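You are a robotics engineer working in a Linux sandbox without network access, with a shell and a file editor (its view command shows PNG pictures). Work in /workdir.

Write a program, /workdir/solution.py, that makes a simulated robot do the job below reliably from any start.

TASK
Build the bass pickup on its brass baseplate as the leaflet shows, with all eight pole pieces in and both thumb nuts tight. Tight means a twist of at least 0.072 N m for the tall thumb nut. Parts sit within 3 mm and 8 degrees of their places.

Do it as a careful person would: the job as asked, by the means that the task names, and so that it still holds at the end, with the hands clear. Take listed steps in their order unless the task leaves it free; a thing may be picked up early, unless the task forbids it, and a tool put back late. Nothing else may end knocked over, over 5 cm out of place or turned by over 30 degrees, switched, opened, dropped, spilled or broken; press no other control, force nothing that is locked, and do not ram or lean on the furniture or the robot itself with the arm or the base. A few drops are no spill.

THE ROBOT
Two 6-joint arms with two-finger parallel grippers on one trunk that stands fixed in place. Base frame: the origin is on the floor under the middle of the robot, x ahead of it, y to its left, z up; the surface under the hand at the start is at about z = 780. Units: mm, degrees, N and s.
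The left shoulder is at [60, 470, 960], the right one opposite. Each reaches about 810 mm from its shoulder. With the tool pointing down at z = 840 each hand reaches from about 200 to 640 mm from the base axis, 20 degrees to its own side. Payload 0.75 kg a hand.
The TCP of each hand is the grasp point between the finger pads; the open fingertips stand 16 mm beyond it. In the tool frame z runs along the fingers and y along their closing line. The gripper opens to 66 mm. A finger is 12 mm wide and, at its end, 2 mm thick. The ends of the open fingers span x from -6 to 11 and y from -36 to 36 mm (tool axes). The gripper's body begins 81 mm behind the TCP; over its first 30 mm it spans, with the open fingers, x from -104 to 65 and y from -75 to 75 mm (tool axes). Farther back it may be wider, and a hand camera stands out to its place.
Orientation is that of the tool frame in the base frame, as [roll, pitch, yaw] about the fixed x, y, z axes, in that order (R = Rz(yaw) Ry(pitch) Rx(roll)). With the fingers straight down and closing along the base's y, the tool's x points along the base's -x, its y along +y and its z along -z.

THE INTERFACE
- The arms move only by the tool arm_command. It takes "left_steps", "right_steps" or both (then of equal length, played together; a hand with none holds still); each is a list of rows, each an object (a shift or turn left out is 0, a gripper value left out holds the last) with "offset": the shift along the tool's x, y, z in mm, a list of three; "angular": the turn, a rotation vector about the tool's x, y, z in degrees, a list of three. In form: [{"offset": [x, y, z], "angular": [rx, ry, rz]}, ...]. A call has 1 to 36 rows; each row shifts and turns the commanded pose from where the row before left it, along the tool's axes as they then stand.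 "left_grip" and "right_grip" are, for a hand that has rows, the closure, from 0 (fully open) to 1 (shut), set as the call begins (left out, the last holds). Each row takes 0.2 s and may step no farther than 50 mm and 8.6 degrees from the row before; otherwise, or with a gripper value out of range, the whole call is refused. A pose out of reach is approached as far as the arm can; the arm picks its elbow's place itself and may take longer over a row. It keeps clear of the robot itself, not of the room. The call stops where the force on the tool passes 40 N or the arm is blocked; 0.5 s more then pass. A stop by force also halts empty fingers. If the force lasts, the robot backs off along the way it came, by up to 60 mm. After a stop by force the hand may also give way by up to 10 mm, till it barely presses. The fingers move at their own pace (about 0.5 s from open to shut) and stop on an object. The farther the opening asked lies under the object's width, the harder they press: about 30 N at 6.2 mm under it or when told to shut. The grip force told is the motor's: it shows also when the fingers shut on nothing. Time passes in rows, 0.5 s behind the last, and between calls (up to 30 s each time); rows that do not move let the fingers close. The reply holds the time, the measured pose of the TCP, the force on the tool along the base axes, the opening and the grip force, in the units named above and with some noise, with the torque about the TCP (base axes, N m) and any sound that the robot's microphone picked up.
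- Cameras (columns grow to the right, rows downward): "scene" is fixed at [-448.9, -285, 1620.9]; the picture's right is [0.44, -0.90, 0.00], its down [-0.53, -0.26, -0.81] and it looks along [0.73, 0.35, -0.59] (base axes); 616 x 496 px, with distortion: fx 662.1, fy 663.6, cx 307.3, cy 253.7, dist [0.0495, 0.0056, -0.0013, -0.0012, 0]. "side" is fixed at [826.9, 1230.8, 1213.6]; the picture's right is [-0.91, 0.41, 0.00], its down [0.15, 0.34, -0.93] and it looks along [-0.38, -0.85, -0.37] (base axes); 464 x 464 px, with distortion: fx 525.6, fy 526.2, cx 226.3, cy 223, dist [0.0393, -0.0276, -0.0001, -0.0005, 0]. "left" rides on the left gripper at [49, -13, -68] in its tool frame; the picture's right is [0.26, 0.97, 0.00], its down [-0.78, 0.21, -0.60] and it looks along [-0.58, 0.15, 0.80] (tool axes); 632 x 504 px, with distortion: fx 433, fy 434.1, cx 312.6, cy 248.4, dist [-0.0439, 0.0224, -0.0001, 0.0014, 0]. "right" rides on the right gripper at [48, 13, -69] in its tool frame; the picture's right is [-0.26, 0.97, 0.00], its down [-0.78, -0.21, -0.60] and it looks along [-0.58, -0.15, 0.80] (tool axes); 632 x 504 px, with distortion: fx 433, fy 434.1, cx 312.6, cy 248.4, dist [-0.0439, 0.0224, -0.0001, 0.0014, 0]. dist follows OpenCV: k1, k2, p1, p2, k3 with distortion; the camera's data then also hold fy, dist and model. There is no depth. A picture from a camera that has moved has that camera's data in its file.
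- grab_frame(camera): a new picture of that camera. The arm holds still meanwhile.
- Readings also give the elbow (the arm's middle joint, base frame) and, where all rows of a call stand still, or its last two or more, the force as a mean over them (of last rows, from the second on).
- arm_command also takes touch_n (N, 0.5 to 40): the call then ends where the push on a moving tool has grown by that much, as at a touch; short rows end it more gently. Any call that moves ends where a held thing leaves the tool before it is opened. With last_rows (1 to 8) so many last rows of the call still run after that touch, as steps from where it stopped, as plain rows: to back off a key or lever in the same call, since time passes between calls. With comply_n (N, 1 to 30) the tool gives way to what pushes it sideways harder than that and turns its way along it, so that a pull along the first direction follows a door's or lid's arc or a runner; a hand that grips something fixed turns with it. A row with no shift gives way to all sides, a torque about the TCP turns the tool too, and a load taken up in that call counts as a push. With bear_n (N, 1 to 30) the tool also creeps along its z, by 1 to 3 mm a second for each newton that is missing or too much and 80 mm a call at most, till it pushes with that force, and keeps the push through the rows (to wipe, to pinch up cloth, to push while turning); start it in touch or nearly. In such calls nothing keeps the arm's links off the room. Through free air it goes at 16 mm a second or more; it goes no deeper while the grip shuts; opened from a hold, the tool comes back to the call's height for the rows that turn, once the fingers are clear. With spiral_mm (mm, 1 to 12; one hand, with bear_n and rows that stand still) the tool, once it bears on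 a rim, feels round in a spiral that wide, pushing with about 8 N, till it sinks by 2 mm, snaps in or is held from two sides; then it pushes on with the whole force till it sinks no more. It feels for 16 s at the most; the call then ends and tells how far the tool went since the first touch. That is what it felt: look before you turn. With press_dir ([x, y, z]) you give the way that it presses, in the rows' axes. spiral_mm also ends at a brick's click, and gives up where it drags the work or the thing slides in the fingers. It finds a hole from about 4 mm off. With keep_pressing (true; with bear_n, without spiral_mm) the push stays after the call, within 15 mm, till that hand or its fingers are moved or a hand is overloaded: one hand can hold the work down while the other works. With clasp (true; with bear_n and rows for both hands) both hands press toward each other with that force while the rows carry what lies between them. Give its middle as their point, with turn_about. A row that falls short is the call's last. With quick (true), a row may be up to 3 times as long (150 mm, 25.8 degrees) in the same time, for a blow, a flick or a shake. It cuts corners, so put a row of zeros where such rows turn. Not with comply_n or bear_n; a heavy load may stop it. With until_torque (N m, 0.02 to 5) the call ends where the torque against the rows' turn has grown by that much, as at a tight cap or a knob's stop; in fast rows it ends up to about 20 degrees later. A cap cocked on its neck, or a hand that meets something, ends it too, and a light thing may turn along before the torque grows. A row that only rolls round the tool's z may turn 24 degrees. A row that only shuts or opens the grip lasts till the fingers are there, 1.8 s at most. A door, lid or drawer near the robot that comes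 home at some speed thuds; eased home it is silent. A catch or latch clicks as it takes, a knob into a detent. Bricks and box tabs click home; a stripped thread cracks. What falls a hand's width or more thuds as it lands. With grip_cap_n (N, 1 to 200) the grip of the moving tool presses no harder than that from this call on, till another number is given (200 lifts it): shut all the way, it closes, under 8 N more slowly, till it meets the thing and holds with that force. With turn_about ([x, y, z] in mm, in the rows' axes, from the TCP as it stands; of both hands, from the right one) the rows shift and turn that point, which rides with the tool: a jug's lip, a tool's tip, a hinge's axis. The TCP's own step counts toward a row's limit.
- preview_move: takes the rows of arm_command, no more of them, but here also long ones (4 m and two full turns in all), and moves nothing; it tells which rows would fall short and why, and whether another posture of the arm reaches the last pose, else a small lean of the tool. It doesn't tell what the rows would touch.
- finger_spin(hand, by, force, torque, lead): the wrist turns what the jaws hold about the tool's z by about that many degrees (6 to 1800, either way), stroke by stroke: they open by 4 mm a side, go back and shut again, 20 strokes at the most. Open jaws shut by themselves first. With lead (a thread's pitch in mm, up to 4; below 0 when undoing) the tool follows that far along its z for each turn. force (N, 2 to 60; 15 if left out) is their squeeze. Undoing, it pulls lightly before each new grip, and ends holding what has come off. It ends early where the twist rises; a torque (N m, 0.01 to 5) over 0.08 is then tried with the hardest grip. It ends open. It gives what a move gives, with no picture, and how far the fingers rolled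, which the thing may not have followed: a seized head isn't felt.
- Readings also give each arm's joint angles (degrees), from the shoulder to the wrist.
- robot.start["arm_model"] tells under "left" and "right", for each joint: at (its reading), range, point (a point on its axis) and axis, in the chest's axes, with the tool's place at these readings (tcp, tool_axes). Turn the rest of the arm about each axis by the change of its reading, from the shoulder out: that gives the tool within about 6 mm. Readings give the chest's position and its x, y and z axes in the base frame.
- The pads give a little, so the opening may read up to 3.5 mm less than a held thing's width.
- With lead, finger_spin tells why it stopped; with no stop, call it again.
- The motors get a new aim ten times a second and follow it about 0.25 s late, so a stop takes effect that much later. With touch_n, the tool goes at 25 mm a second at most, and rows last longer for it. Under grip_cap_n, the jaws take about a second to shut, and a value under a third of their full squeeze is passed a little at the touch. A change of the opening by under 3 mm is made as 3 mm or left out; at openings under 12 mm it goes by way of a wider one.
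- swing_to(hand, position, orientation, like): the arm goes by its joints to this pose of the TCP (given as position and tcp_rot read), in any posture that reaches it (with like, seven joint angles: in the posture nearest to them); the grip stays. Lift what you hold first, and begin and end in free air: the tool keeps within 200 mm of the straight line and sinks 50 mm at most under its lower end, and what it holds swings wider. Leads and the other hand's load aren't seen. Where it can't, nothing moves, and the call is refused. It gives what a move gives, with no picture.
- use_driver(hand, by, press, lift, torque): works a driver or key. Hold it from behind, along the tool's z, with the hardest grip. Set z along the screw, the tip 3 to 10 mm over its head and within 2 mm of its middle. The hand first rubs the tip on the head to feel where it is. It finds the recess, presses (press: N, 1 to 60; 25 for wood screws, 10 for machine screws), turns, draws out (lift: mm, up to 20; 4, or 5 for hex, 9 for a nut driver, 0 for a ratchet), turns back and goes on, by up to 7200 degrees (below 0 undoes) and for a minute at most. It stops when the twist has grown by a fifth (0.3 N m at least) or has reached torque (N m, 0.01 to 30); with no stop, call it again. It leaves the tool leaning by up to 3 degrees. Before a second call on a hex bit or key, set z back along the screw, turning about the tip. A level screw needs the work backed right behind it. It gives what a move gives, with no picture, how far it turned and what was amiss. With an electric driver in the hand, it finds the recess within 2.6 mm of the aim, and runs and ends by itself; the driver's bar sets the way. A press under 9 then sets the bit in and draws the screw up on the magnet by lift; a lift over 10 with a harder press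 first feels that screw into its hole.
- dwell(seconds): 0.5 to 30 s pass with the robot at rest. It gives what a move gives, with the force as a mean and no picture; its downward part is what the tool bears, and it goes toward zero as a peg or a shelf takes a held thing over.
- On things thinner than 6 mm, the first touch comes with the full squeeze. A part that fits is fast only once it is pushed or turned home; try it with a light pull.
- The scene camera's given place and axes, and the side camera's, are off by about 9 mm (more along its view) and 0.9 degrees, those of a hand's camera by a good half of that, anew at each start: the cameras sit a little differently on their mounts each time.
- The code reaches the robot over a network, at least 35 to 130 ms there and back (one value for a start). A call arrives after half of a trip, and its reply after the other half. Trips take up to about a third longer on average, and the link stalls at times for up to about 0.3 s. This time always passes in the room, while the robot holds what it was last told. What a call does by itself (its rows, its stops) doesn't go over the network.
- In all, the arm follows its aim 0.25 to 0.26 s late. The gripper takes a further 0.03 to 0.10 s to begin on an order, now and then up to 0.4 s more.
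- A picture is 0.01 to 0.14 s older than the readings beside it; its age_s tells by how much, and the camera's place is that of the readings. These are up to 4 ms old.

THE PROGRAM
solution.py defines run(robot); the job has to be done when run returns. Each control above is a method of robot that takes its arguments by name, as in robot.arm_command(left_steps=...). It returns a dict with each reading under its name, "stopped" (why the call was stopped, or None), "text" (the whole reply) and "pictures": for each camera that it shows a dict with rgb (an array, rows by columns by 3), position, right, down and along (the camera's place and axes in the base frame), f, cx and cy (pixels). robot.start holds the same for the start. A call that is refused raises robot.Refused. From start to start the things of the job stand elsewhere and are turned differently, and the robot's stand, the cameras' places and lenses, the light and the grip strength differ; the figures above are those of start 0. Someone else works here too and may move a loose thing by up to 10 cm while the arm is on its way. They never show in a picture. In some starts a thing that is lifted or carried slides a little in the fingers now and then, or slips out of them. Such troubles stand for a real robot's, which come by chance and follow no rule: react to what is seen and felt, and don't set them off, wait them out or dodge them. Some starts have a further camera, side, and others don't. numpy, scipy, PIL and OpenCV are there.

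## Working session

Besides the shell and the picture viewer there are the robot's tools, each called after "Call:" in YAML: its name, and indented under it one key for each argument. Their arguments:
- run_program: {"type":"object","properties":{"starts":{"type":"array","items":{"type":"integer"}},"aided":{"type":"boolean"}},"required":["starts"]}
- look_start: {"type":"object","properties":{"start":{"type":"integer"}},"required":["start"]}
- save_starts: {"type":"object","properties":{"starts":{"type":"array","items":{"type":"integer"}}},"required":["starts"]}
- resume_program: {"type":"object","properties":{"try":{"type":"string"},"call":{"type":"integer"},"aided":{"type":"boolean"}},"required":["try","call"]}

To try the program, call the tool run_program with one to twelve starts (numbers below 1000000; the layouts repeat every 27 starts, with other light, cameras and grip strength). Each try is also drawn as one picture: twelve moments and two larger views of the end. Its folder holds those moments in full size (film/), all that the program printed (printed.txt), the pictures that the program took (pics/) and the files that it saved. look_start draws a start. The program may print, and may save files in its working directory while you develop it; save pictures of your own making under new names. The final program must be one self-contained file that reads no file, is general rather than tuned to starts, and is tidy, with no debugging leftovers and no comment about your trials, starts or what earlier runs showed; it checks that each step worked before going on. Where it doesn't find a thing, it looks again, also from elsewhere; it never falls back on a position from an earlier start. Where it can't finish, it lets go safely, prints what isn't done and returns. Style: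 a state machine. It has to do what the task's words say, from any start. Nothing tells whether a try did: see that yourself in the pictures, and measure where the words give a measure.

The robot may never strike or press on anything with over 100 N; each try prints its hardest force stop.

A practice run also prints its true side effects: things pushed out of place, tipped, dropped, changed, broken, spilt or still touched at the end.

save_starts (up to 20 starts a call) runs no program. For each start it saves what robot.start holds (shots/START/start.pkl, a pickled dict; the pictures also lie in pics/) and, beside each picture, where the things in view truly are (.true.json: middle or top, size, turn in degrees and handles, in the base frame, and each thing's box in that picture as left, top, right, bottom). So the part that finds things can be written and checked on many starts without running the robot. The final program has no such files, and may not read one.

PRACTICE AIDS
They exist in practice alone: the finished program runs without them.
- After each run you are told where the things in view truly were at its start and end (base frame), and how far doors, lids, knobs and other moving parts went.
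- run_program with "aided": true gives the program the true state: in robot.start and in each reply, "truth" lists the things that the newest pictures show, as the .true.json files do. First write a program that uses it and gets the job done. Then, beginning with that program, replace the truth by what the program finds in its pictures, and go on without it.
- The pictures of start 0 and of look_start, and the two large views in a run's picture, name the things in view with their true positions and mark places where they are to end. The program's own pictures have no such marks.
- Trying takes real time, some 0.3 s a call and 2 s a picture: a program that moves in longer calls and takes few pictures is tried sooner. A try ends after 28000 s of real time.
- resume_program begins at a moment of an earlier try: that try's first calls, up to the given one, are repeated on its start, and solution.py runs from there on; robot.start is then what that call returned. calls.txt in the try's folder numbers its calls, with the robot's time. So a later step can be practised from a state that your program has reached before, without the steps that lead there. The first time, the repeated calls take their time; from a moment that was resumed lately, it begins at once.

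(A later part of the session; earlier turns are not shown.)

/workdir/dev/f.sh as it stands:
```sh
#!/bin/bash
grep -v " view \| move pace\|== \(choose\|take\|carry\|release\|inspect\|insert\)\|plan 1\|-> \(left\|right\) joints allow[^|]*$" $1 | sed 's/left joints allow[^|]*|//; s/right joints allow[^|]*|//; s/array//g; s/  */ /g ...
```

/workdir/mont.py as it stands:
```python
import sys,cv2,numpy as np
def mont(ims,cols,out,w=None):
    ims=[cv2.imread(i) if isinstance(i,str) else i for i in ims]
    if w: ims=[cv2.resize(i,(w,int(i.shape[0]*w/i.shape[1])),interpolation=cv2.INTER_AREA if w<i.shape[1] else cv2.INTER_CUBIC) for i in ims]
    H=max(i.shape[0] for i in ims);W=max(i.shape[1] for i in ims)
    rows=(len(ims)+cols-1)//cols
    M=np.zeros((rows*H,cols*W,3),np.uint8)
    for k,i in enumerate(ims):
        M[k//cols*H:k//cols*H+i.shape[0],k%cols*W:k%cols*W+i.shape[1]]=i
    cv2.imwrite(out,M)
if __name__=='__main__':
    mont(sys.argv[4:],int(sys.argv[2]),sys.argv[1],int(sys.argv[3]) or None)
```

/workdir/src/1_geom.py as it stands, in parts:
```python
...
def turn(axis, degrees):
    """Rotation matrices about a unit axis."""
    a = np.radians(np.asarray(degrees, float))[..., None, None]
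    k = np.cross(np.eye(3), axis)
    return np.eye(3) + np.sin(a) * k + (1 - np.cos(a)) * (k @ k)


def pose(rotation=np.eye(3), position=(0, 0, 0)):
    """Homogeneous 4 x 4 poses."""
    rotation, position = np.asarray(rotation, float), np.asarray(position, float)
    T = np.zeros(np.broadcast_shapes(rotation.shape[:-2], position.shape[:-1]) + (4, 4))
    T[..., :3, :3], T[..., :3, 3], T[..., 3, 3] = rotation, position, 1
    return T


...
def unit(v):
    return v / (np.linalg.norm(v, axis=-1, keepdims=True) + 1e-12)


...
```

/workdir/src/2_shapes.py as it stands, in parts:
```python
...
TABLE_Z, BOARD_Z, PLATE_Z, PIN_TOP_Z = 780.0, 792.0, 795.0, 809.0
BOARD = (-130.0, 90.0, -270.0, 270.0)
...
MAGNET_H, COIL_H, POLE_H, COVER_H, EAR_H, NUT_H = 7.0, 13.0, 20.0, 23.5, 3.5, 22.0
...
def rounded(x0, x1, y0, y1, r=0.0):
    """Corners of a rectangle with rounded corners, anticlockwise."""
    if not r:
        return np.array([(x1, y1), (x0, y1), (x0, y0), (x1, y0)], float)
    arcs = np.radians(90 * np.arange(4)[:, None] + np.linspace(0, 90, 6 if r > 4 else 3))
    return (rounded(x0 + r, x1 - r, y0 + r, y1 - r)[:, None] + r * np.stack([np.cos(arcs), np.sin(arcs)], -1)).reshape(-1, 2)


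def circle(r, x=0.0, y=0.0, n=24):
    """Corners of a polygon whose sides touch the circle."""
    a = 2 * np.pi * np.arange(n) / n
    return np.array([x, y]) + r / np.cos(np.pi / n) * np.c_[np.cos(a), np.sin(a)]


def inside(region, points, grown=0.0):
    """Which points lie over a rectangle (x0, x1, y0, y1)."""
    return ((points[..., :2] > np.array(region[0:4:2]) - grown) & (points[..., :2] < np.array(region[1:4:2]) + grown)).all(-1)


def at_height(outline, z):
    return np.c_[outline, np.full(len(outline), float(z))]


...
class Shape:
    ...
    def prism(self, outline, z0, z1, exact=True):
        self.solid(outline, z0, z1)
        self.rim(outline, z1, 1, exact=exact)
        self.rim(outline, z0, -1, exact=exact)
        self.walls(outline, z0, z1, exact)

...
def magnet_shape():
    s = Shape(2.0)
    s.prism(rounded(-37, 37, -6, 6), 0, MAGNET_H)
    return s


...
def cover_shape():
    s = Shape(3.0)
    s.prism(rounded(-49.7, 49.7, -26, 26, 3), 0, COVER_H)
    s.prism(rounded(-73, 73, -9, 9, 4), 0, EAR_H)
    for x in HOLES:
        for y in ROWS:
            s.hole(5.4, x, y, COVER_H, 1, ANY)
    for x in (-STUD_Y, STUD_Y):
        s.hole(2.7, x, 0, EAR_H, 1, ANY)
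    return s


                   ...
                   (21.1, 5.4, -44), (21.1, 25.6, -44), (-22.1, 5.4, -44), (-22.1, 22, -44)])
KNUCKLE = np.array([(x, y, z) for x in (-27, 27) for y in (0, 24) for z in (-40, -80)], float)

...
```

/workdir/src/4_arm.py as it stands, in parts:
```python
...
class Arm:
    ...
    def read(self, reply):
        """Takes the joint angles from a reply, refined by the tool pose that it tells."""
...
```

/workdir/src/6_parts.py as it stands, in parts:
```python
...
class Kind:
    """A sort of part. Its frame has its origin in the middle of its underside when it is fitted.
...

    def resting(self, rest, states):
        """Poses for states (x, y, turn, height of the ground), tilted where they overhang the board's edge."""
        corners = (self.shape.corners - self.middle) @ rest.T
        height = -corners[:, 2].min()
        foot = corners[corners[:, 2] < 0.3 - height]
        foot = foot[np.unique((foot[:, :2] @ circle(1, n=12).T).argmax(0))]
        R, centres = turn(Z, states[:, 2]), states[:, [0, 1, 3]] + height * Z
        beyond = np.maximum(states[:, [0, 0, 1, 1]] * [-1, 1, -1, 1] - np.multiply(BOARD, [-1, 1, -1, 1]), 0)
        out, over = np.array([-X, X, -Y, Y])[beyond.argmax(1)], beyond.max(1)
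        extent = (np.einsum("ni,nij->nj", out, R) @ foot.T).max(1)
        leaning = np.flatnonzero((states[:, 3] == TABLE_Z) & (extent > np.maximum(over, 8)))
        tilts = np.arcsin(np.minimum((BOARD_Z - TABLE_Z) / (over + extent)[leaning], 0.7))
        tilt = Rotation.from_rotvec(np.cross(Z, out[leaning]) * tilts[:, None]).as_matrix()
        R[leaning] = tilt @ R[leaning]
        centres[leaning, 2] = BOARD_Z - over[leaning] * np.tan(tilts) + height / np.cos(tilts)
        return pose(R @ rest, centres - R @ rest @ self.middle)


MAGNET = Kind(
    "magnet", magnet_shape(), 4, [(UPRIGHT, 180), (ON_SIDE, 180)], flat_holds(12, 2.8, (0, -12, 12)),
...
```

```bash
cd /workdir; dev/f.sh runs/014_start11/log.txt 150 | awk '/== align/{f=1} f' | grep -v "\] [0-9]*s nut \[" | sed 's/ g [0-9.]* M/ M/' | head -75
```

```text
[563] 696s == align
[563] 696s strokes right 120.0 3.0000000021866167
[569] 704s home [1.3 0.24 0.29] [0.17 0.07 0.01] lead [-0.21 0.18 0. ] off 1.32
[573] 709s home [0.49 0.43 0.97] [-0.17 -0.2 -0.03] lead [-0.21 0.18 0. ] off 0.65
[577] 712s == run_down
[579] 713s stroke 1 [-0.78 1.13 0.72] [ 0.06 0.02 -0.17 0.16 -0. ] F[ 0. 0.8 -0.6] gap 21.8 M [0.08, -0.05, -0.02]
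[580] 716s stroke 119 [0.41 0.59 0.55] [ 0.06 0.02 -0.17 0.16 -0. ] F[-6.2 -8.4 0.4] gap 15.8 M [0.04, -0.24, -0.05]
[581] 718s stroke 1 [-0.54 -0.44 -0.53] [ 0.02 -0.02 0.13 -0.06 -0.1 ] F[-5.4 -5.8 -0.8] gap 21.8 M [0.12, -0.12, 0.03]
[582] 720s stroke 120 [-0.64 -0.24 -0.54] [ 0.02 -0.02 0.13 -0.06 -0.1 ] F[ 0.6 1.6 -0.6] gap 16.8 M [-0.08, -0.27, 0.04]
[583] 722s stroke 1 [-0.9 0.27 0.54] [ 0.03 0.03 -0.17 0.1 0.18] F[ 9. 11.2 -0.7] gap 21.8 M [-0.21, 0.15, -0.02]
[584] 726s stroke 120 [0.85 0.45 0.51] [ 0.03 0.03 -0.17 0.1 0.18] F[ 2.5 2.8 -0.3] gap 16.8 M [-0.06, -0.06, -0.01]
[586] 728s stroke 1 [-0.73 0.04 -0.67] [ 0.03 0.1 -0.06 0.03 0.01] F[-5.2 -5.5 -2. ] gap 21.8 M [0.15, -0.16, 0.03]
[587] 730s stroke 120 [ 0.06 -0.01 -0.74] [ 0.03 0.1 -0.06 0.03 0.01] F[ 2.7 3.2 -0.1] gap 15.8 M [-0.27, -0.07, 0.04]
[588] 733s stroke 1 [-0.51 -0.42 -0.65] [ 0.02 0.11 -0.08 -0.08 0.09] F[ 0.6 0.8 -0.1] gap 21.8 M [-0.04, -0.06, 0.02]
[589] 736s stroke 120 [ 0.17 -0.05 -0.66] [ 0.02 0.11 -0.08 -0.08 0.09] F[ 0.3 -0.2 -0.6] gap 16.8 M [-0.06, -0.26, 0.08]
[590] 738s stroke 1 [-0.71 -0.75 -0.26] [ 0. 0.1 -0.17 -0.05 0.3 ] F[ 0.8 0.4 -0.6] gap 21.8 M [-0.04, -0.03, 0.01]
[591] 740s stroke 120 [ 0.41 0.37 -0.68] [ 0. 0.1 -0.17 -0.05 0.3 ] F[-3.5 -6. 0.6] gap 16.8 M [-0.16, -0.16, 0.03]
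[593] 742s stroke 1 [-1.79 -1.27 -2.11] [ 0.04 0.09 0.22 -0.01 0.09] F[6.6 7.2 1.4] gap 21.8 M [-0.19, 0.16, 0.03]
[594] 745s stroke 120 [ 0.59 -0.45 -1.59] [ 0.04 0.09 0.22 -0.01 0.09] F[ 0.1 -0.2 -0.1] gap 15.8 M [-0.14, -0.18, 0.01]
[595] 748s stroke 1 [ 0.05 0.58 -0.46] [-0.03 0.08 -0.06 0.12 -0.22] F[-6. -6.2 -0.9] gap 21.8 M [0.17, -0.14, 0.01]
[596] 750s stroke 120 [ 0.61 0.27 -0.39] [-0.03 0.08 -0.06 0.12 -0.22] F[3.6 4.9 1.6] gap 16.7 M [-0.15, 0.08, 0.02]
[597] 752s stroke 1 [-0.21 -0.78 -3.21] [-0.01 0.09 0.45 -0.11 -0.59] F[0.2 0.4 0.7] gap 21.7 M [-0.25, 0.1, 0.06]
[598] 755s stroke 120 [-0.73 -1.05 -3.02] [-0.01 0.09 0.45 -0.11 -0.59] F[4.4 4.3 1.6] gap 17.0 M [-0.24, -0.01, 0.0]
[600] 757s stroke 1 [-4.53 4.96 1.43] [ 0.57 0.12 -0.51 0.23 0.26] F[8.5 6.8 0. ] gap 22.2 M [-0.12, 0.18, -0.04]
[600] 757s PRINT setback in run_down: the hand has strayed from the thumb nut
[600] 757s == recover
[602] 760s == align
[602] 760s strokes right 120.0 3.0000000021866167
[608] 767s home [-0.46 0.13 0.82] [ 0.09 -0.03 0.16] lead [-0.21 0.18 0. ] off 0.48
[612] 770s == run_down
[614] 772s stroke 0 [0.39 0.88 1.32] [-0.02 0.02 -0.3 0.1 0.01] F[-2.1 -1.2 -2. ] gap 22.2 M [0.14, -0.04, -0.02]
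[615] 776s stroke 119 [0.52 0.78 0.73] [-0.02 0.02 -0.3 0.1 0.01] F[6.1 7. 0.1] gap 15.8 M [-0.23, 0.04, 0.01]
[616] 778s stroke 1 [-0.54 -1.09 -2.19] [-0.06 0.05 0.32 0.05 -0.27] F[-4.4 -5.4 -2.2] gap 21.8 M [0.12, -0.12, -0.02]
[617] 780s stroke 120 [-1.42 -0.72 -2.23] [-0.06 0.05 0.32 0.05 -0.27] F[-1.1 -1. -0.6] gap 16.9 M [0.08, -0.19, 0.01]
[618] 782s stroke 1 [-0.79 1.58 1.65] [ 0.11 0.14 -0.59 0.09 0.4 ] F[ 4.2 3.5 -1. ] gap 22.1 M [0.01, 0.03, -0.01]
[619] 785s stroke 120 [1.05 1.25 1.44] [ 0.11 0.14 -0.59 0.09 0.4 ] F[0.3 1.5 0.2] gap 16.0 M [-0.14, -0.18, 0.05]
[621] 787s stroke 1 [-0.81 -2.46 -3.13] [-0.11 0.09 0.42 -0. -0.1 ] F[ -8.7 -10.6 -1.1] gap 22.0 M [0.2, -0.12, -0.03]
[621] 787s PRINT setback in run_down: the hand has strayed from the thumb nut
[621] 787s == recover
[623] 790s == align
[623] 790s strokes right 120.0 3.0000000021866167
[629] 798s home [ 0.84 -0.35 1.39] [ 0.3 -0.22 0.02] lead [-0.21 0.18 0. ] off 0.91
[633] 802s home [0.61 0.57 0.91] [ 0.17 -0.05 -0.1 ] lead [-0.21 0.18 0. ] off 0.83
[637] 805s == run_down
[639] 807s stroke 0 [-0.13 1.25 2.12] [ 0.02 -0.02 -0.38 0.15 0.16] F[-0.6 -0.8 -1.4] gap 22.0 M [0.04, -0.04, -0.01]
[640] 809s stroke 119 [0.21 0.22 1.73] [ 0.02 -0.02 -0.38 0.15 0.16] F[0.4 0. 0.1] gap 16.8 M [-0.1, -0.25, 0.01]
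[641] 811s stroke 1 [-0.99 -0.14 -0.55] [ 0.06 0.02 0.07 -0.03 -0.03] F[ 1.1 1.9 -1.3] gap 21.8 M [-0.18, 0.16, -0.03]
[642] 813s stroke 120 [-0.18 -0.26 -1.58] [ 0.06 0.02 0.07 -0.03 -0.03] F[2.1 3.2 0.7] gap 15.8 M [-0.39, 0.15, 0.02]
[643] 816s stroke 1 [-0.75 -0.26 -0.9 ] [-0. 0.05 0.07 0.08 -0.07] F[6.1 7.1 0.2] gap 21.8 M [-0.11, 0.08, -0.02]
[644] 819s stroke 121 [ 0.29 -0.11 -0.62] [-0. 0.05 0.07 0.08 -0.07] F[1.4 1.9 0.1] gap 16.8 M [0.05, -0.25, 0.01]
[646] 821s stroke 1 [-0.26 0.06 -0.57] [-0.02 0.02 0.08 0.09 -0.21] F[1.2 2.3 0.5] gap 21.8 M [-0.18, 0.16, 0.05]
[647] 824s stroke 120 [ 0.27 -0.01 -0.56] [-0.02 0.02 0.08 0.09 -0.21] F[ 0.7 1.7 -0.6] gap 16.8 M [-0.08, -0.1, -0.04]
[648] 826s stroke 1 [-1.13 0.1 -0.74] [ 0.05 0.08 -0.01 0.08 0.02] F[ 1.1 1. -0.9] gap 21.8 M [0.08, -0.08, -0.01]
[649] 829s stroke 120 [ 1.4 0.04 -0.37] [ 0.05 0.08 -0.01 0.08 0.02] F[-3.5 -3.7 0.5] gap 15.8 M [0.1, 0.04, 0.01]
[650] 831s stroke 0 [-0.38 -0.82 -0.67] [-0.08 0.13 -0.13 0.1 0.19] F[6.3 6.5 0.4] gap 21.8 M [-0.18, 0.11, 0.03]
[651] 834s stroke 120 [ 0.38 -0.54 -0.78] [-0.08 0.13 -0.13 0.1 0.19] F[ 0.3 -1.1 -0.1] gap 16.7 M [-0.05, -0.19, 0.03]
[653] 836s stroke 1 [-0.7 -1.31 -1.96] [-0.03 0.1 0.18 -0.06 -0.05] F[0.8 1.2 0.2] gap 21.7 M [-0.08, 0.02, 0.03]
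[654] 838s  {'until_torque': 0.1} -> stopped in row 5 (right hand): the torque grew by the amount asked; 
[654] 838s stroke 60 [-0.35 -0.17 -2.02] [-0.03 0.1 0.18 -0.06 -0.05] F[2.2 3.3 1.5] gap 16.0 M [-0.02, -0.02, -0.07]
[654] 838s == tighten
[657] 848s  {'until_torque': 0.15} -> stopped in row 19 (right hand): the torque grew by the amount asked; 
[657] 848s snug True 80.0 F[0.4 1.6 0.9] gap 16.0 M [0.07, -0.12, 0.0]
[660] 851s plan 2 13.3
[660] 851s == approach thumb nut [ 68.53 125.47 800.59] left seat None lean 21 open 16.8/28.8 cpu 66
[664] 864s seen thumb nut [ 68.53 125.47 800.59] [-0.53 -0.15 -0.01] 1 deg 0.53/76
[668] 869s home [ 0.74 0.58 -0.44] [-0.16 0.19 0.31] lead [ 0.14 -0.07 0.05] off 0.77
[672] 872s take [-0.53 0.75 -0.56 -0.13 0.18 0.33] F[-9.1 8. 3.5] gap 28.9 g 0.0
[675] 875s held thumb nut [ 0.11 0.18 -0.04 0.12 0.01 -0.3 ] 0.95/41 F[ 2.3 -0.8 -5.2] gap 16.4 g 33.3
[675] 875s put seat None [-69.8 94.12 800.47] up [0. 1. 0.] lean 18 open 29.4 drop 0.0
[677] 882s held thumb nut [ 0.02 -0.02 0.02 0.05 0.02 -0.2 ] 0.90/41 F[ 7.8 -7. -3.2] gap 16.4 g 33.3
[677] 882s == set_down
[681] 887s home [ 0.67 -0.94 0.39] [ 0.05 -0.12 0.1 ] lead [-0.19 -0.08 0. ] off 1.16
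[682] 888s down 0.8 [ 0.3 -0.5 -0.82 0.09 -0.07 0.13] F[0.4 0.2 2.6] gap 16.4 g 33.0
[683] 888s down 0.5 [ 0.48 -0.28 -0.43 0.12 -0.07 0.11] F[1.3 1.4 5.6] gap 16.4 g 32.8
[686] 892s seen thumb nut [-80. 90. 800.47] [-2.12 0.68 0.02] 88 deg 0.68/121
```

```bash
cd /workdir; for s in 0 5 7 11; do echo start $s; dev/f.sh runs/014_start$s/log.txt 150 | awk '/strokes/{print} /== run_down/{n=0} /stroke [0-9-]/{k++; if(k%2==0) n+=$4} /== tighten/{print "total", n, $1, $2} /setback/{print "total", n, $0}' | head -24; done
```

```text
start 0
[138] 206s strokes left 108.0 0.00011459665254114654
total 2216 [197] 311s
[203] 322s strokes left 108.0 0.00011459665254114654
total 107 [221] 342s
[227] 352s strokes left 108.0 0.00011459665254114654
total 107 [241] 368s
[247] 378s strokes left 108.0 0.00011459665254114654
total 85 [261] 393s
[267] 402s strokes left 108.0 0.00011459665254114654
total 104 [281] 418s
[287] 428s strokes left 108.0 0.00011459665254114654
total 83 [301] 443s
[307] 454s strokes left 108.0 0.00011459665254114654
total 105 [321] 469s
[327] 479s strokes left 108.0 0.00011459665254114654
total 27 [341] 493s
[408] 578s strokes left 60.0 0.00011459665254114654
total 2369 [516] 747s
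[558] 796s strokes left 60.0 0.00011459665254114654
total 285 [581] 825s
total 285 [604] 856s PRINT setback in tighten: the left arm was stopped: stopped in row 1 (left hand): the held thing left the tool; 
[606] 859s strokes left 60.0 0.00011459665254114654
total 106 [622] 877s
[664] 926s strokes left 60.0 0.00011459665254114654
start 5
[627] 907s strokes left 108.0 0.00011459665254114654
total 2244 [686] 1018s
[755] 1132s strokes left 72.0 0.00011459347208369784
total 2336 [843] 1291s
[849] 1301s strokes left 72.0 0.00011459347208369784
total 1 [867] 1320s
[873] 1329s strokes left 72.0 0.00011459347208369784
total 3 [887] 1343s
start 7
start 11
[563] 696s strokes right 120.0 3.0000000021866167
total 1079 [600] 757s PRINT setback in run_down: the hand has strayed from the thumb nut
[602] 760s strokes right 120.0 3.0000000021866167
total 3 [621] 787s PRINT setback in run_down: the hand has strayed from the thumb nut
[623] 790s strokes right 120.0 3.0000000021866167
total 780 [654] 838s
[718] 939s strokes left 84.0 0.00011459665254114654
total 2294 [803] 1076s
```

```bash
cd /workdir; grep "ramp\|snug" runs/014_start0/log.txt | awk '/ramp/{printf "%s/%s:%s(%s) ", $4,$6,$NF,$8; if($5==13) print ""} /snug/{print}' | tr -d ']' | cut -c1-420 | head -24; grep -n "PRINT" runs/014_start0/log.txt | head -20; tail -5 runs/014_start0/printed.txt
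```

```text
[200 319s snug False 79.6 F[ 0.8 -0.7  0.1 gap 16.7 g 16.5 M [0.03, 0.08, 0.07
[224 349s snug False 80.4 F[-1.9  2.9  0.4 gap 13.6 g 0.1 M [0.17, 0.15, 0.0
[244 375s snug False 80.6 F[-3.9  2.4  0.3 gap 13.3 g 0.1 M [0.08, -0.01, -0.02
[264 400s snug False 80.1 F[-2.5  0.4  0.3 gap 13.0 g 0.2 M [0.14, 0.13, 0.05
[284 425s snug False 80.5 F[-0.7  0.9  0.6 gap 13.0 g 0.0 M [0.15, 0.06, -0.02
[304 450s snug False 80.8 F[-1.1  0.4  0.7 gap 13.3 g 0.1 M [0.03, 0.06, 0.02
[324 476s snug False 80.6 F[-5.1  3.7 -0.7 gap 13.3 g 0.0 M [0.08, -0.07, -0.01
[344 500s snug True 63.6 F[ 0.1  0.3 -0.7 gap 13.0 g 0.1 M [-0.08, -0.16, -0.09
[519 753s snug False 43.4 F[-2.4  3.4 -1.5 gap 17.1 g 17.6 M [-0.23, -0.04, 0.11
13.0/8.57:0.04(1.08) 13.0/11.46:0.05(1.17) 13.0/14.63:0.06(1.04) 13.0/17.13:0.09(1.54) 13.0/19.77:0.19(1.87) 13.0/22.68:0.18(1.97) 13.0/25.64:0.18(2.05) 13.0/28.66:0.15(2.06) 13.0/31.84:0.18(1.94) 13.0/34.87:0.21(1.96) 13.0/37.69:0.16(2.17) 13.0/40.96:0.12(1.95) 13.0/44.77:0.04(1.15) 13.0/47.81:0.04(1.18) 
0/7.66:0.09(1.29) 0/10.90:0.06(1.03) 0/13.85:0.03(1.09) 0/16.89:0.02(1.11) 0/19.29:0.09(1.71) 0/21.49:0.18(2.51) 0/24.39:0.26(2.61) 0/27.31:0.24(2.72) 0/30.10:0.24(2.91) 0/32.99:0.34(3.00) 0/36.13:0.29(2.83) 0/39.32:0.26(2.62) 0/42.40:0.27(2.50) 0/45.58:0.24(2.38) 
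[584 832s snug False 43.9 F[-2.9  0.1  0.4 gap 16.4 g 16.3 M [0.13, 0.1, 0.13
13.0/7.97:0.13(0.94) 13.0/11.63:0.09(0.41) 13.0/14.37:0.06(0.74) 13.0/17.48:0.13(0.64) 13.0/20.39:0.03(0.84) 13.0/23.20:0.1(1.05) 13.0/26.45:0.12(0.79) 13.0/29.17:0.15(1.12) 13.0/33.48:0.01(0.00) 13.0/35.91:0.03(0.61) 13.0/39.10:0.04(0.41) 13.0/42.12:0.04(0.42) 13.0/45.05:0.01(0.54) 13.0/48.02:0.02(0.61) 
[625 882s snug False 43.6 F[ 1.  -2.1  0.5 gap 16.1 g 15.6 M [0.16, 0.1, 0.11
13.0/8.10:0.16(1.23) 13.0/11.30:0.12(1.03) 13.0/14.15:0.11(1.17) 13.0/17.11:0.12(1.23) 13.0/20.52:0.14(0.84) 13.0/23.83:0.03(0.55) 13.0/26.83:0.06(0.54) 13.0/29.82:0.03(0.63) 13.0/32.49:0.06(0.91) 13.0/35.25:0.11(1.15) 13.0/38.15:0.14(1.25) 13.0/40.85:0.17(1.55) 13.0/44.17:0.17(1.26) 13.0/46.94:0.15(1.44) 
0/7.69:0.24(1.70) 0/10.99:0.19(1.39) 0/13.90:0.16(1.50) 0/16.90:0.15(1.50) 0/20.05:0.15(1.36) 0/23.50:0.11(0.90) 0/26.56:0.08(0.86) 0/30.19:-0.02(0.28) 0/33.13:0.08(0.41) 0/35.53:0.11(1.00) 0/38.22:0.14(1.30) 0/40.52:0.22(2.00) 0/43.31:0.25(2.19) 0/46.23:0.24(2.20) 
[687 954s snug False 43.2 F[ 2.2 -1.5 -0.3 gap 16.1 g 15.3 M [0.12, 0.11, 0.26
13.0/8.54:0.14(1.66) 13.0/11.75:0.1(1.47) 13.0/14.59:0.18(1.60) 13.0/18.00:0.16(1.20) 13.0/20.93:0.12(1.24) 13.0/24.10:0.09(1.09) 13.0/27.01:0.09(1.10) 13.0/30.28:0.07(0.87) 13.0/33.66:-0.06(0.35) 13.0/36.76:0.02(0.26) 13.0/39.29:0.07(0.78) 13.0/41.81:0.16(1.10) 13.0/44.29:0.21(1.68) 13.0/47.15:0.21(1.85) 
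0/8.19:0.22(2.00) 0/11.09:0.22(2.10) 0/14.04:0.25(2.16) 0/17.70:0.18(1.51) 0/20.68:0.19(1.49) 0/23.77:0.17(1.38) 0/26.57:0.12(1.57) 0/29.77:0.1(1.37) 0/33.03:0.06(1.11) 0/36.30:0.03(0.69) 0/39.13:0.04(0.91) 0/42.11:0.05(0.80) 0/44.61:0.16(1.39) 0/47.22:0.19(1.50) 
[743 1018s snug False 44.0 F[ 0.8 -1.  -0.2 gap 16.1 g 15.3 M [-0.02, -0.11, 0.04
13.0/7.65:0.11(1.69) 13.0/10.28:0.17(2.11) 13.0/13.32:0.19(2.04) 13.0/16.67:0.12(1.69) 13.0/19.64:0.15(1.74) 13.0/22.68:0.12(1.70) 13.0/25.95:0.06(1.35) 13.0/28.99:0.14(1.30) 13.0/32.22:0.08(1.12) 13.0/35.12:0.03(1.12) 13.0/38.11:0.03(1.11) 13.0/41.93:-0.08(0.22) 13.0/43.90:0.1(1.30) 13.0/46.55:0.17(1.54) 
0/7.11:0.25(2.80) 0/10.09:0.22(2.78) 0/13.30:0.24(2.58) 0/16.27:0.23(2.56) 0/19.48:0.22(2.36) 0/22.76:0.22(2.05) 0/25.71:0.18(2.08) 0/28.80:0.15(1.98) 0/32.07:0.13(1.75) 0/35.41:0.08(1.18) 0/38.63:0.09(0.99) 0/41.70:0.0(0.97) 0/45.30:-0.07(0.17) 0/47.18:0.08(1.35) 
[799 1080s snug False 44.2 F[ 4.7 -4.   0.8 gap 16.4 g 16.2 M [0.12, 0.22, 0.07
13.0/7.17:0.22(1.47) 13.0/9.93:0.22(1.74) 13.0/12.71:0.23(2.00) 13.0/16.05:0.17(1.65) 13.0/18.87:0.14(1.86) 13.0/21.97:0.19(1.76) 13.0/24.96:0.15(1.85) 13.0/28.49:0.05(1.07) 13.0/31.36:0.12(1.25) 13.0/34.28:0.09(1.36) 13.0/37.79:-0.01(0.77) 13.0/40.89:0.03(0.77) 13.0/43.89:-0.07(0.66) 13.0/47.11:0.0(0.38) 
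694:[604] 856s PRINT setback in tighten: the left arm was stopped: stopped in row 1 (left hand): the held thing left the tool; the commanded pose is now the measured one
    part.T, seat = T, shift(z=-THREAD * part.tight) @ kind.seats[part.seat]
                                                      ~~~~~~~~~~^^^^^^^^^^^
TypeError: list indices must be integers or slices, not NoneType

calls 1033 t 1360 cpu 57 wall 4409
```

```bash
cd /workdir; cat dev/t3.py dev/d2.py dev/truth.py dev/load.py; OPENBLAS_NUM_THREADS=1 timeout 100 python dev/t3.py
```

```text
exec(open('dev/load.py').read())
K={'bar magnet':MAGNET,'pickup coil':COIL,'pole piece':POLE,'pickup cover':COVER,'tall thumb nut':NUT}
for s in range(40):
    O,th=things(s)
    for t in th:
        if t['name'] in K and min(abs(t['tilt']-a) for a in (0,90,180))>2:
            c=np.array(t['centre'])-O; k=K[t['name']]
            rest=UPRIGHT if t['tilt']<45 else ON_SIDE
            T=k.resting(rest,np.array([[c[0],c[1],t['yaw'],TABLE_Z]]))[0]
            print(s,t['name'],c,'yaw',t['yaw'],'tilt',t['tilt'],'| model z %.0f tilt %.0f'%(k.centre(T)[2],angle(T[:3,2],Z)))
exec(open('dev/load.py').read())
NAMES={'magnet':'bar magnet','coil':'pickup coil','pole piece':'pole piece','cover':'pickup cover','thumb nut':'tall thumb nut'}
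V='-v' in sys.argv
for run in [a for a in sys.argv[1:] if a[0]!='-']:
    s=int(run.split('start')[1]); O,th=things(s if s<40 else s%27)
    C=[]
    def note(w,*a):
        if w=='candidate': C.append(a)
        elif V: print(w,*a)
    views=[getview(run,d) for d in [e for e in getlog(run) if e[0]=='survey'][0][2]]
    t=time.process_time(); P=find_parts(views,{k:len(k.seats) for k in ORDER},ZONE,[]); print('==',run,len(views),'views',len(P),'parts, cpu %.1f'%(time.process_time()-t))
    def near(name,c):
        t=min([t for t in th if t['name']==NAMES[name]],key=lambda t:np.linalg.norm(t['centre']-O-c)); return t,c-(t['centre']-O)
    for k in ORDER:
        ds=[near(k.name,p.centre)[1] for p in P if p.kind is k]
        good=[];bad=[]
        for name,c,ax,seen,share,g,steel in C:
            free=True; tag='%.2f/%d'%(share,seen)+('g%.2f/%d'%(g,steel) if k.round else '')
            if name!=k.name: continue
            t,d=near(name,c); took=any(np.allclose(p.centre,c) for p in P); tilt=angle(ax,Z)
            terr=abs(tilt-t['tilt']) if k in (NUT,COVER) else min(abs(tilt-t['tilt']),abs(180-tilt-t['tilt']))
            ok=np.linalg.norm(d)<2.5 and terr<6
            if took and ok: good.append(tag)
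            elif took: print('   WRONG',name,c,d,'tilt %.0f vs %d'%(tilt,t['tilt']),tag)
            elif not ok: bad.append(tag+('*' if np.linalg.norm(d)<20 else ''))
            if V: print('      ',name,c,d,'tilt %.0f/%d'%(tilt,t['tilt']),tag,took)
        print('  ',k.name,'max %.1f'%np.abs(ds).max(initial=0),'MISSING' if len(good)<len(k.seats) else '',*good,'| rivals',*bad[:4])
import json,glob,numpy as np
def things(s):
    th={}
    for f in glob.glob(f'/workdir/shots/{s}/pics/*.true.json'):
        for t in json.load(open(f))['things']: th[(t['name'],tuple(t['centre']))]=t
    th=[th[k] for k in sorted(th)]
    m=np.array([t['centre'] for t in th if t['name']=='bar magnet']); O=np.array([m[:,0].min()+100,m[0,1]-185,0])
    return O,th
import sys,pickle,json,time,glob,os
sys.path[:0]=['/workdir','/workdir/dev']
for f in sorted(glob.glob('/workdir/src/*.py')): exec(compile(open(f).read(),f,'exec'))
from mont import mont
from truth import things
np.set_printoptions(suppress=True,linewidth=220,precision=2)
def note(*a): pass
import functools
@functools.lru_cache(None)
def getlog(run): return pickle.load(open(f'/workdir/runs/{run}/log.pkl','rb'))
@functools.lru_cache(None)
def picfiles(run):
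    fs=sorted(glob.glob(f"/workdir/runs/{run}/pics/*.png"),key=lambda f:int(os.path.basename(f).split('_')[0]))
    return dict(zip([e[1] for e in getlog(run) if e[0]=='view'][::-1],fs[::-1]))
def getview(run,d):
    f=picfiles(run)[d['call']]
    v=View(dict(rgb=cv2.imread(f)[...,::-1],f=d['focal'][0],fy=d['focal'][1],cx=d['centre'][0],cy=d['centre'][1],dist=d['lens'],right=d['T'][:3,0],down=d['T'][:3,1],along=d['T'][:3,2],position=d['T'][:3,3]))
    v.mount,v.fingers,v.q,v.gap,v.call=d['mount'],finger_hulls(d['gap']),d['q'],d['gap'],d['call']; return v
def draw(v,items,scale=1,crop=None,exact=True):
    o,size=np.zeros(2),np.array(v.rgb.shape[1::-1])
    if crop is not None: o=v.project(np.array(crop[0],float))-crop[1]; size=np.array([2*crop[1]]*2)
    im=cv2.warpAffine(np.ascontiguousarray(v.rgb[...,::-1]),np.c_[np.eye(2)*scale,-o*scale],tuple((size*scale).astype(int)),flags=cv2.INTER_CUBIC)
    for k,(s,T) in enumerate(items):
        for u in v.trace(s,T,exact=exact).pixels: cv2.circle(im,tuple(((u-o)*scale).round().astype(int)),0 if scale<2 else 1,(0,0,255) if s is BENCH else (0,255,0),-1)
    return im
1 pickup cover [  68. -272.  800.] yaw -123.0 tilt 12 | model z 804 tilt 10
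4 pickup coil [ 92. 165. 798.] yaw 53.0 tilt 19 | model z 798 tilt 20
4 pickup cover [  92. -208.  804.] yaw 16.0 tilt 10 | model z 804 tilt 9
6 pickup cover [  96. -121.  802.] yaw 85.0 tilt 23 | model z 802 tilt 20
7 pickup cover [  89. -260.  798.] yaw 40.0 tilt 14 | model z 804 tilt 12
9 pickup cover [  81. -281.  798.] yaw 15.0 tilt 15 | model z 801 tilt 14
11 pickup cover [  63. -274.  800.] yaw 176.0 tilt 13 | model z 803 tilt 22
13 pickup cover [ 103. -232.  802.] yaw -47.0 tilt 10 | model z 802 tilt 10
16 pickup cover [  45. -275.  803.] yaw 112.0 tilt 9 | model z 803 tilt 9
17 pickup coil [ 93. 190. 798.] yaw 120.0 tilt 21 | model z 798 tilt 22
17 pickup cover [ 101. -156.  803.] yaw 90.0 tilt 5 | model z 801 tilt 19
18 tall thumb nut [-143.   13.  791.] yaw 168.0 tilt 56 | model z 788 tilt 90
19 pickup coil [ 94. 196. 797.] yaw 122.0 tilt 19 | model z 797 tilt 20
20 pickup coil [100. 106. 794.] yaw 101.0 tilt 25 | model z 794 tilt 26
20 tall thumb nut [-144.  160.  791.] yaw -178.0 tilt 60 | model z 788 tilt 90
25 pickup cover [  92. -223.  804.] yaw -30.0 tilt 10 | model z 804 tilt 10
26 pickup cover [  97. -231.  803.] yaw 42.0 tilt 11 | model z 803 tilt 11
28 pickup cover [  68. -272.  800.] yaw -123.0 tilt 12 | model z 804 tilt 10
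31 pickup coil [ 92. 165. 798.] yaw 53.0 tilt 19 | model z 798 tilt 20
31 pickup cover [  92. -208.  804.] yaw 16.0 tilt 10 | model z 804 tilt 9
33 pickup cover [  96. -121.  802.] yaw 85.0 tilt 23 | model z 802 tilt 20
34 pickup cover [  89. -260.  798.] yaw 40.0 tilt 14 | model z 804 tilt 12
36 pickup cover [  81. -281.  798.] yaw 15.0 tilt 15 | model z 801 tilt 14
38 pickup cover [  63. -274.  800.] yaw 176.0 tilt 13 | model z 803 tilt 22
```

```bash
cd /workdir; export OPENBLAS_NUM_THREADS=1; (timeout 250 python dev/d2.py -v 014_start7 013_start7 | grep "==\|cover" > /tmp/a.txt &) ; timeout 250 python dev/d2.py -v 013_start1 013_start11 014_start11 | grep "==\|cover" ; cat /tmp/a.txt; ls runs/*/log.pkl | wc -l
```

```text
states cover 5864 152464
== 013_start1 12 views 14 parts, cpu 21.3
   cover max 0.0 MISSING | rivals
states cover 5615 145990
== 013_start11 11 views 15 parts, cpu 13.4
       cover [  63.16 -274.21  801.57] [ 0.16 -0.21  1.57] tilt 14/13 0.84/1088 True
   cover max 1.6  0.84/1088 | rivals
states cover 5631 146406
== 014_start11 11 views 15 parts, cpu 15.0
       cover [  63.17 -274.24  801.48] [ 0.17 -0.24  1.48] tilt 14/13 0.86/1088 True
   cover max 1.5  0.86/1088 | rivals
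states cover 5817 151242
== 014_start7 12 views 14 parts, cpu 20.4
   cover max 0.0 MISSING | rivals
states cover 5824 151424
== 013_start7 12 views 14 parts, cpu 20.3
   cover max 0.0 MISSING | rivals
46
```

```bash
cd /workdir; python - <<'EOF'
import re
def sub(path, old, new):
    s=open(path).read(); assert s.count(old)==1,(path,old,s.count(old)); open(path,'w').write(s.replace(old,new))
open('dev/ed.py','w').write('''def sub(path, old, new):
    path='/workdir/src/'+path if '/' not in path else path
    s=open(path).read(); assert s.count(old)==1,(path,old,s.count(old)); open(path,'w').write(s.replace(old,new))
def between(path, a, b, new):
    path='/workdir/src/'+path if '/' not in path else path
    s=open(path).read(); assert s.count(a)==1,(a,s.count(a)); i=s.index(a); j=s.index(b,i+1) if b else len(s); open(path,'w').write(s[:i]+new+s[j:])
''')
exec(open('dev/ed.py').read())
sub('2_shapes.py','''    s.prism(rounded(-73, 73, -9, 9, 4), 0, EAR_H)
''','''    for x in (-59, 59):
        s.prism(rounded(x - 14, x + 14, -9, 9, 4), 0, EAR_H)
''')
sub('2_shapes.py','''    s.prism(rounded(-37, 37, -6, 6), 0, MAGNET_H)
''','''    s.prism(rounded(-37, 37, -6, 6), 0, MAGNET_H)
    s.table = np.repeat(s.table, np.where(np.abs(s.table[:, 0]) > 36.5, 2, 1), 0)
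''')
sub('2_shapes.py','for y in (0, 24) for z in (-40, -80)','for y in (5.4, 24) for z in (-40, -80)')
between('6_parts.py','    def resting(self','MAGNET = Kind(','''    def resting(self, rest, states):
        """Poses for states (x, y, turn, height of the ground). From the table, a part that overlaps the board leans on its edge."""
        edges = (self.shape.table[:, :3] - self.middle) @ rest.T
        height = -edges[:, 2].min()
        foot = edges[edges[:, 2] < 0.3 - height]
        foot, ways = foot[::1 + len(foot) // 60], at_height(unit(circle(1)), 0)
        R, centres = turn(Z, states[:, 2]), states[:, [0, 1, 3]] + height * Z
        on_board = inside(BOARD, foot @ np.swapaxes(R, 1, 2) + centres[:, None])
        leaning, reaches = np.flatnonzero((states[:, 3] == TABLE_Z) & on_board.any(1)), (foot @ ways.T).astype(np.float32)
        ends, edge = reaches.max(0) + 1e-3, np.minimum(np.where(on_board[leaning, :, None], reaches, -99).max(1), 0)
        downhill = (edge / (ends - edge)).argmin(1)
        ends, edge = ends[downhill], edge[np.arange(len(edge)), downhill]
        tilts = np.arcsin(np.minimum((BOARD_Z - TABLE_Z) / np.maximum(ends - edge, 1), 0.7)) * (edge < 0)
        R[leaning] = R[leaning] @ Rotation.from_rotvec(np.cross(Z, ways[downhill]) * tilts[:, None]).as_matrix()
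        centres[leaning, 2] = BOARD_Z + edge * np.tan(tilts) + height / np.cos(tilts)
        return pose(R @ rest, centres - R @ rest @ self.middle)


''')
EOF
OPENBLAS_NUM_THREADS=1 timeout 100 python dev/t3.py | head -17
```

```text
1 pickup cover [  68. -272.  800.] yaw -123.0 tilt 12 | model z 800 tilt 12
4 pickup coil [ 92. 165. 798.] yaw 53.0 tilt 19 | model z 798 tilt 0
4 pickup cover [  92. -208.  804.] yaw 16.0 tilt 10 | model z 803 tilt 9
6 pickup cover [  96. -121.  802.] yaw 85.0 tilt 23 | model z 803 tilt 24
7 pickup cover [  89. -260.  798.] yaw 40.0 tilt 14 | model z 798 tilt 13
9 pickup cover [  81. -281.  798.] yaw 15.0 tilt 15 | model z 798 tilt 13
11 pickup cover [  63. -274.  800.] yaw 176.0 tilt 13 | model z 801 tilt 13
13 pickup cover [ 103. -232.  802.] yaw -47.0 tilt 10 | model z 801 tilt 10
16 pickup cover [  45. -275.  803.] yaw 112.0 tilt 9 | model z 803 tilt 9
17 pickup coil [ 93. 190. 798.] yaw 120.0 tilt 21 | model z 798 tilt 22
17 pickup cover [ 101. -156.  803.] yaw 90.0 tilt 5 | model z 800 tilt 18
18 tall thumb nut [-143.   13.  791.] yaw 168.0 tilt 56 | model z 789 tilt 90
19 pickup coil [ 94. 196. 797.] yaw 122.0 tilt 19 | model z 797 tilt 17
20 pickup coil [100. 106. 794.] yaw 101.0 tilt 25 | model z 795 tilt 24
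20 tall thumb nut [-144.  160.  791.] yaw -178.0 tilt 60 | model z 789 tilt 90
25 pickup cover [  92. -223.  804.] yaw -30.0 tilt 10 | model z 803 tilt 10
26 pickup cover [  97. -231.  803.] yaw 42.0 tilt 11 | model z 801 tilt 11
```

```bash
cd /workdir; python - <<'EOF'
exec(open('dev/ed.py').read())
between('6_parts.py','    def resting(self','MAGNET = Kind(','''    def resting(self, rest, states):
        """Poses for states (x, y, turn, height of the ground). From the table, a part that overlaps the board leans on its edge."""
        edges = (self.shape.table[:, :3] - self.middle) @ rest.T
        height = -edges[:, 2].min()
        foot = edges[edges[:, 2] < 0.3 - height]
        R, centres = turn(Z, states[:, 2]), states[:, [0, 1, 3]] + height * Z
        feet = foot[::1 + len(foot) // 60] @ np.swapaxes(R, 1, 2)
        on_board, ways = inside(BOARD, feet + centres[:, None]), at_height(unit(circle(1)), 0)
        leaning = np.flatnonzero((states[:, 3] == TABLE_Z) & on_board.any(1) & ~on_board.all(1))
        reaches = (feet[leaning] @ ways.T).astype(np.float32)
        end, edge = reaches.max(1), np.where(on_board[leaning, :, None], reaches, -99).max(1)
        slope = (BOARD_Z - TABLE_Z) / np.maximum(end - edge, 1)
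        downhill = np.arange(len(leaning)), ((edge + 1e-3 * slope) * slope + 99 * (slope > 0.9)).argmin(1)
        tilts = np.arcsin(np.minimum(slope[downhill], 0.7))
        R[leaning] = Rotation.from_rotvec(np.cross(Z, ways[downhill[1]]) * tilts[:, None]).as_matrix() @ R[leaning]
        centres[leaning, 2] = BOARD_Z + np.minimum(edge[downhill], 1) * np.tan(tilts) + height / np.cos(tilts)
        return pose(R @ rest, centres - R @ rest @ self.middle)


''')
EOF
OPENBLAS_NUM_THREADS=1 timeout 100 python dev/t3.py | head -17
```

```text
1 pickup cover [  68. -272.  800.] yaw -123.0 tilt 12 | model z 800 tilt 13
4 pickup coil [ 92. 165. 798.] yaw 53.0 tilt 19 | model z 798 tilt 20
4 pickup cover [  92. -208.  804.] yaw 16.0 tilt 10 | model z 803 tilt 9
6 pickup cover [  96. -121.  802.] yaw 85.0 tilt 23 | model z 802 tilt 19
7 pickup cover [  89. -260.  798.] yaw 40.0 tilt 14 | model z 798 tilt 13
9 pickup cover [  81. -281.  798.] yaw 15.0 tilt 15 | model z 798 tilt 13
11 pickup cover [  63. -274.  800.] yaw 176.0 tilt 13 | model z 800 tilt 12
13 pickup cover [ 103. -232.  802.] yaw -47.0 tilt 10 | model z 801 tilt 10
16 pickup cover [  45. -275.  803.] yaw 112.0 tilt 9 | model z 803 tilt 9
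17 pickup coil [ 93. 190. 798.] yaw 120.0 tilt 21 | model z 798 tilt 22
17 pickup cover [ 101. -156.  803.] yaw 90.0 tilt 5 | model z 800 tilt 18
18 tall thumb nut [-143.   13.  791.] yaw 168.0 tilt 56 | model z 789 tilt 90
19 pickup coil [ 94. 196. 797.] yaw 122.0 tilt 19 | model z 797 tilt 20
20 pickup coil [100. 106. 794.] yaw 101.0 tilt 25 | model z 794 tilt 26
20 tall thumb nut [-144.  160.  791.] yaw -178.0 tilt 60 | model z 789 tilt 90
25 pickup cover [  92. -223.  804.] yaw -30.0 tilt 10 | model z 803 tilt 10
26 pickup cover [  97. -231.  803.] yaw 42.0 tilt 11 | model z 801 tilt 11
```

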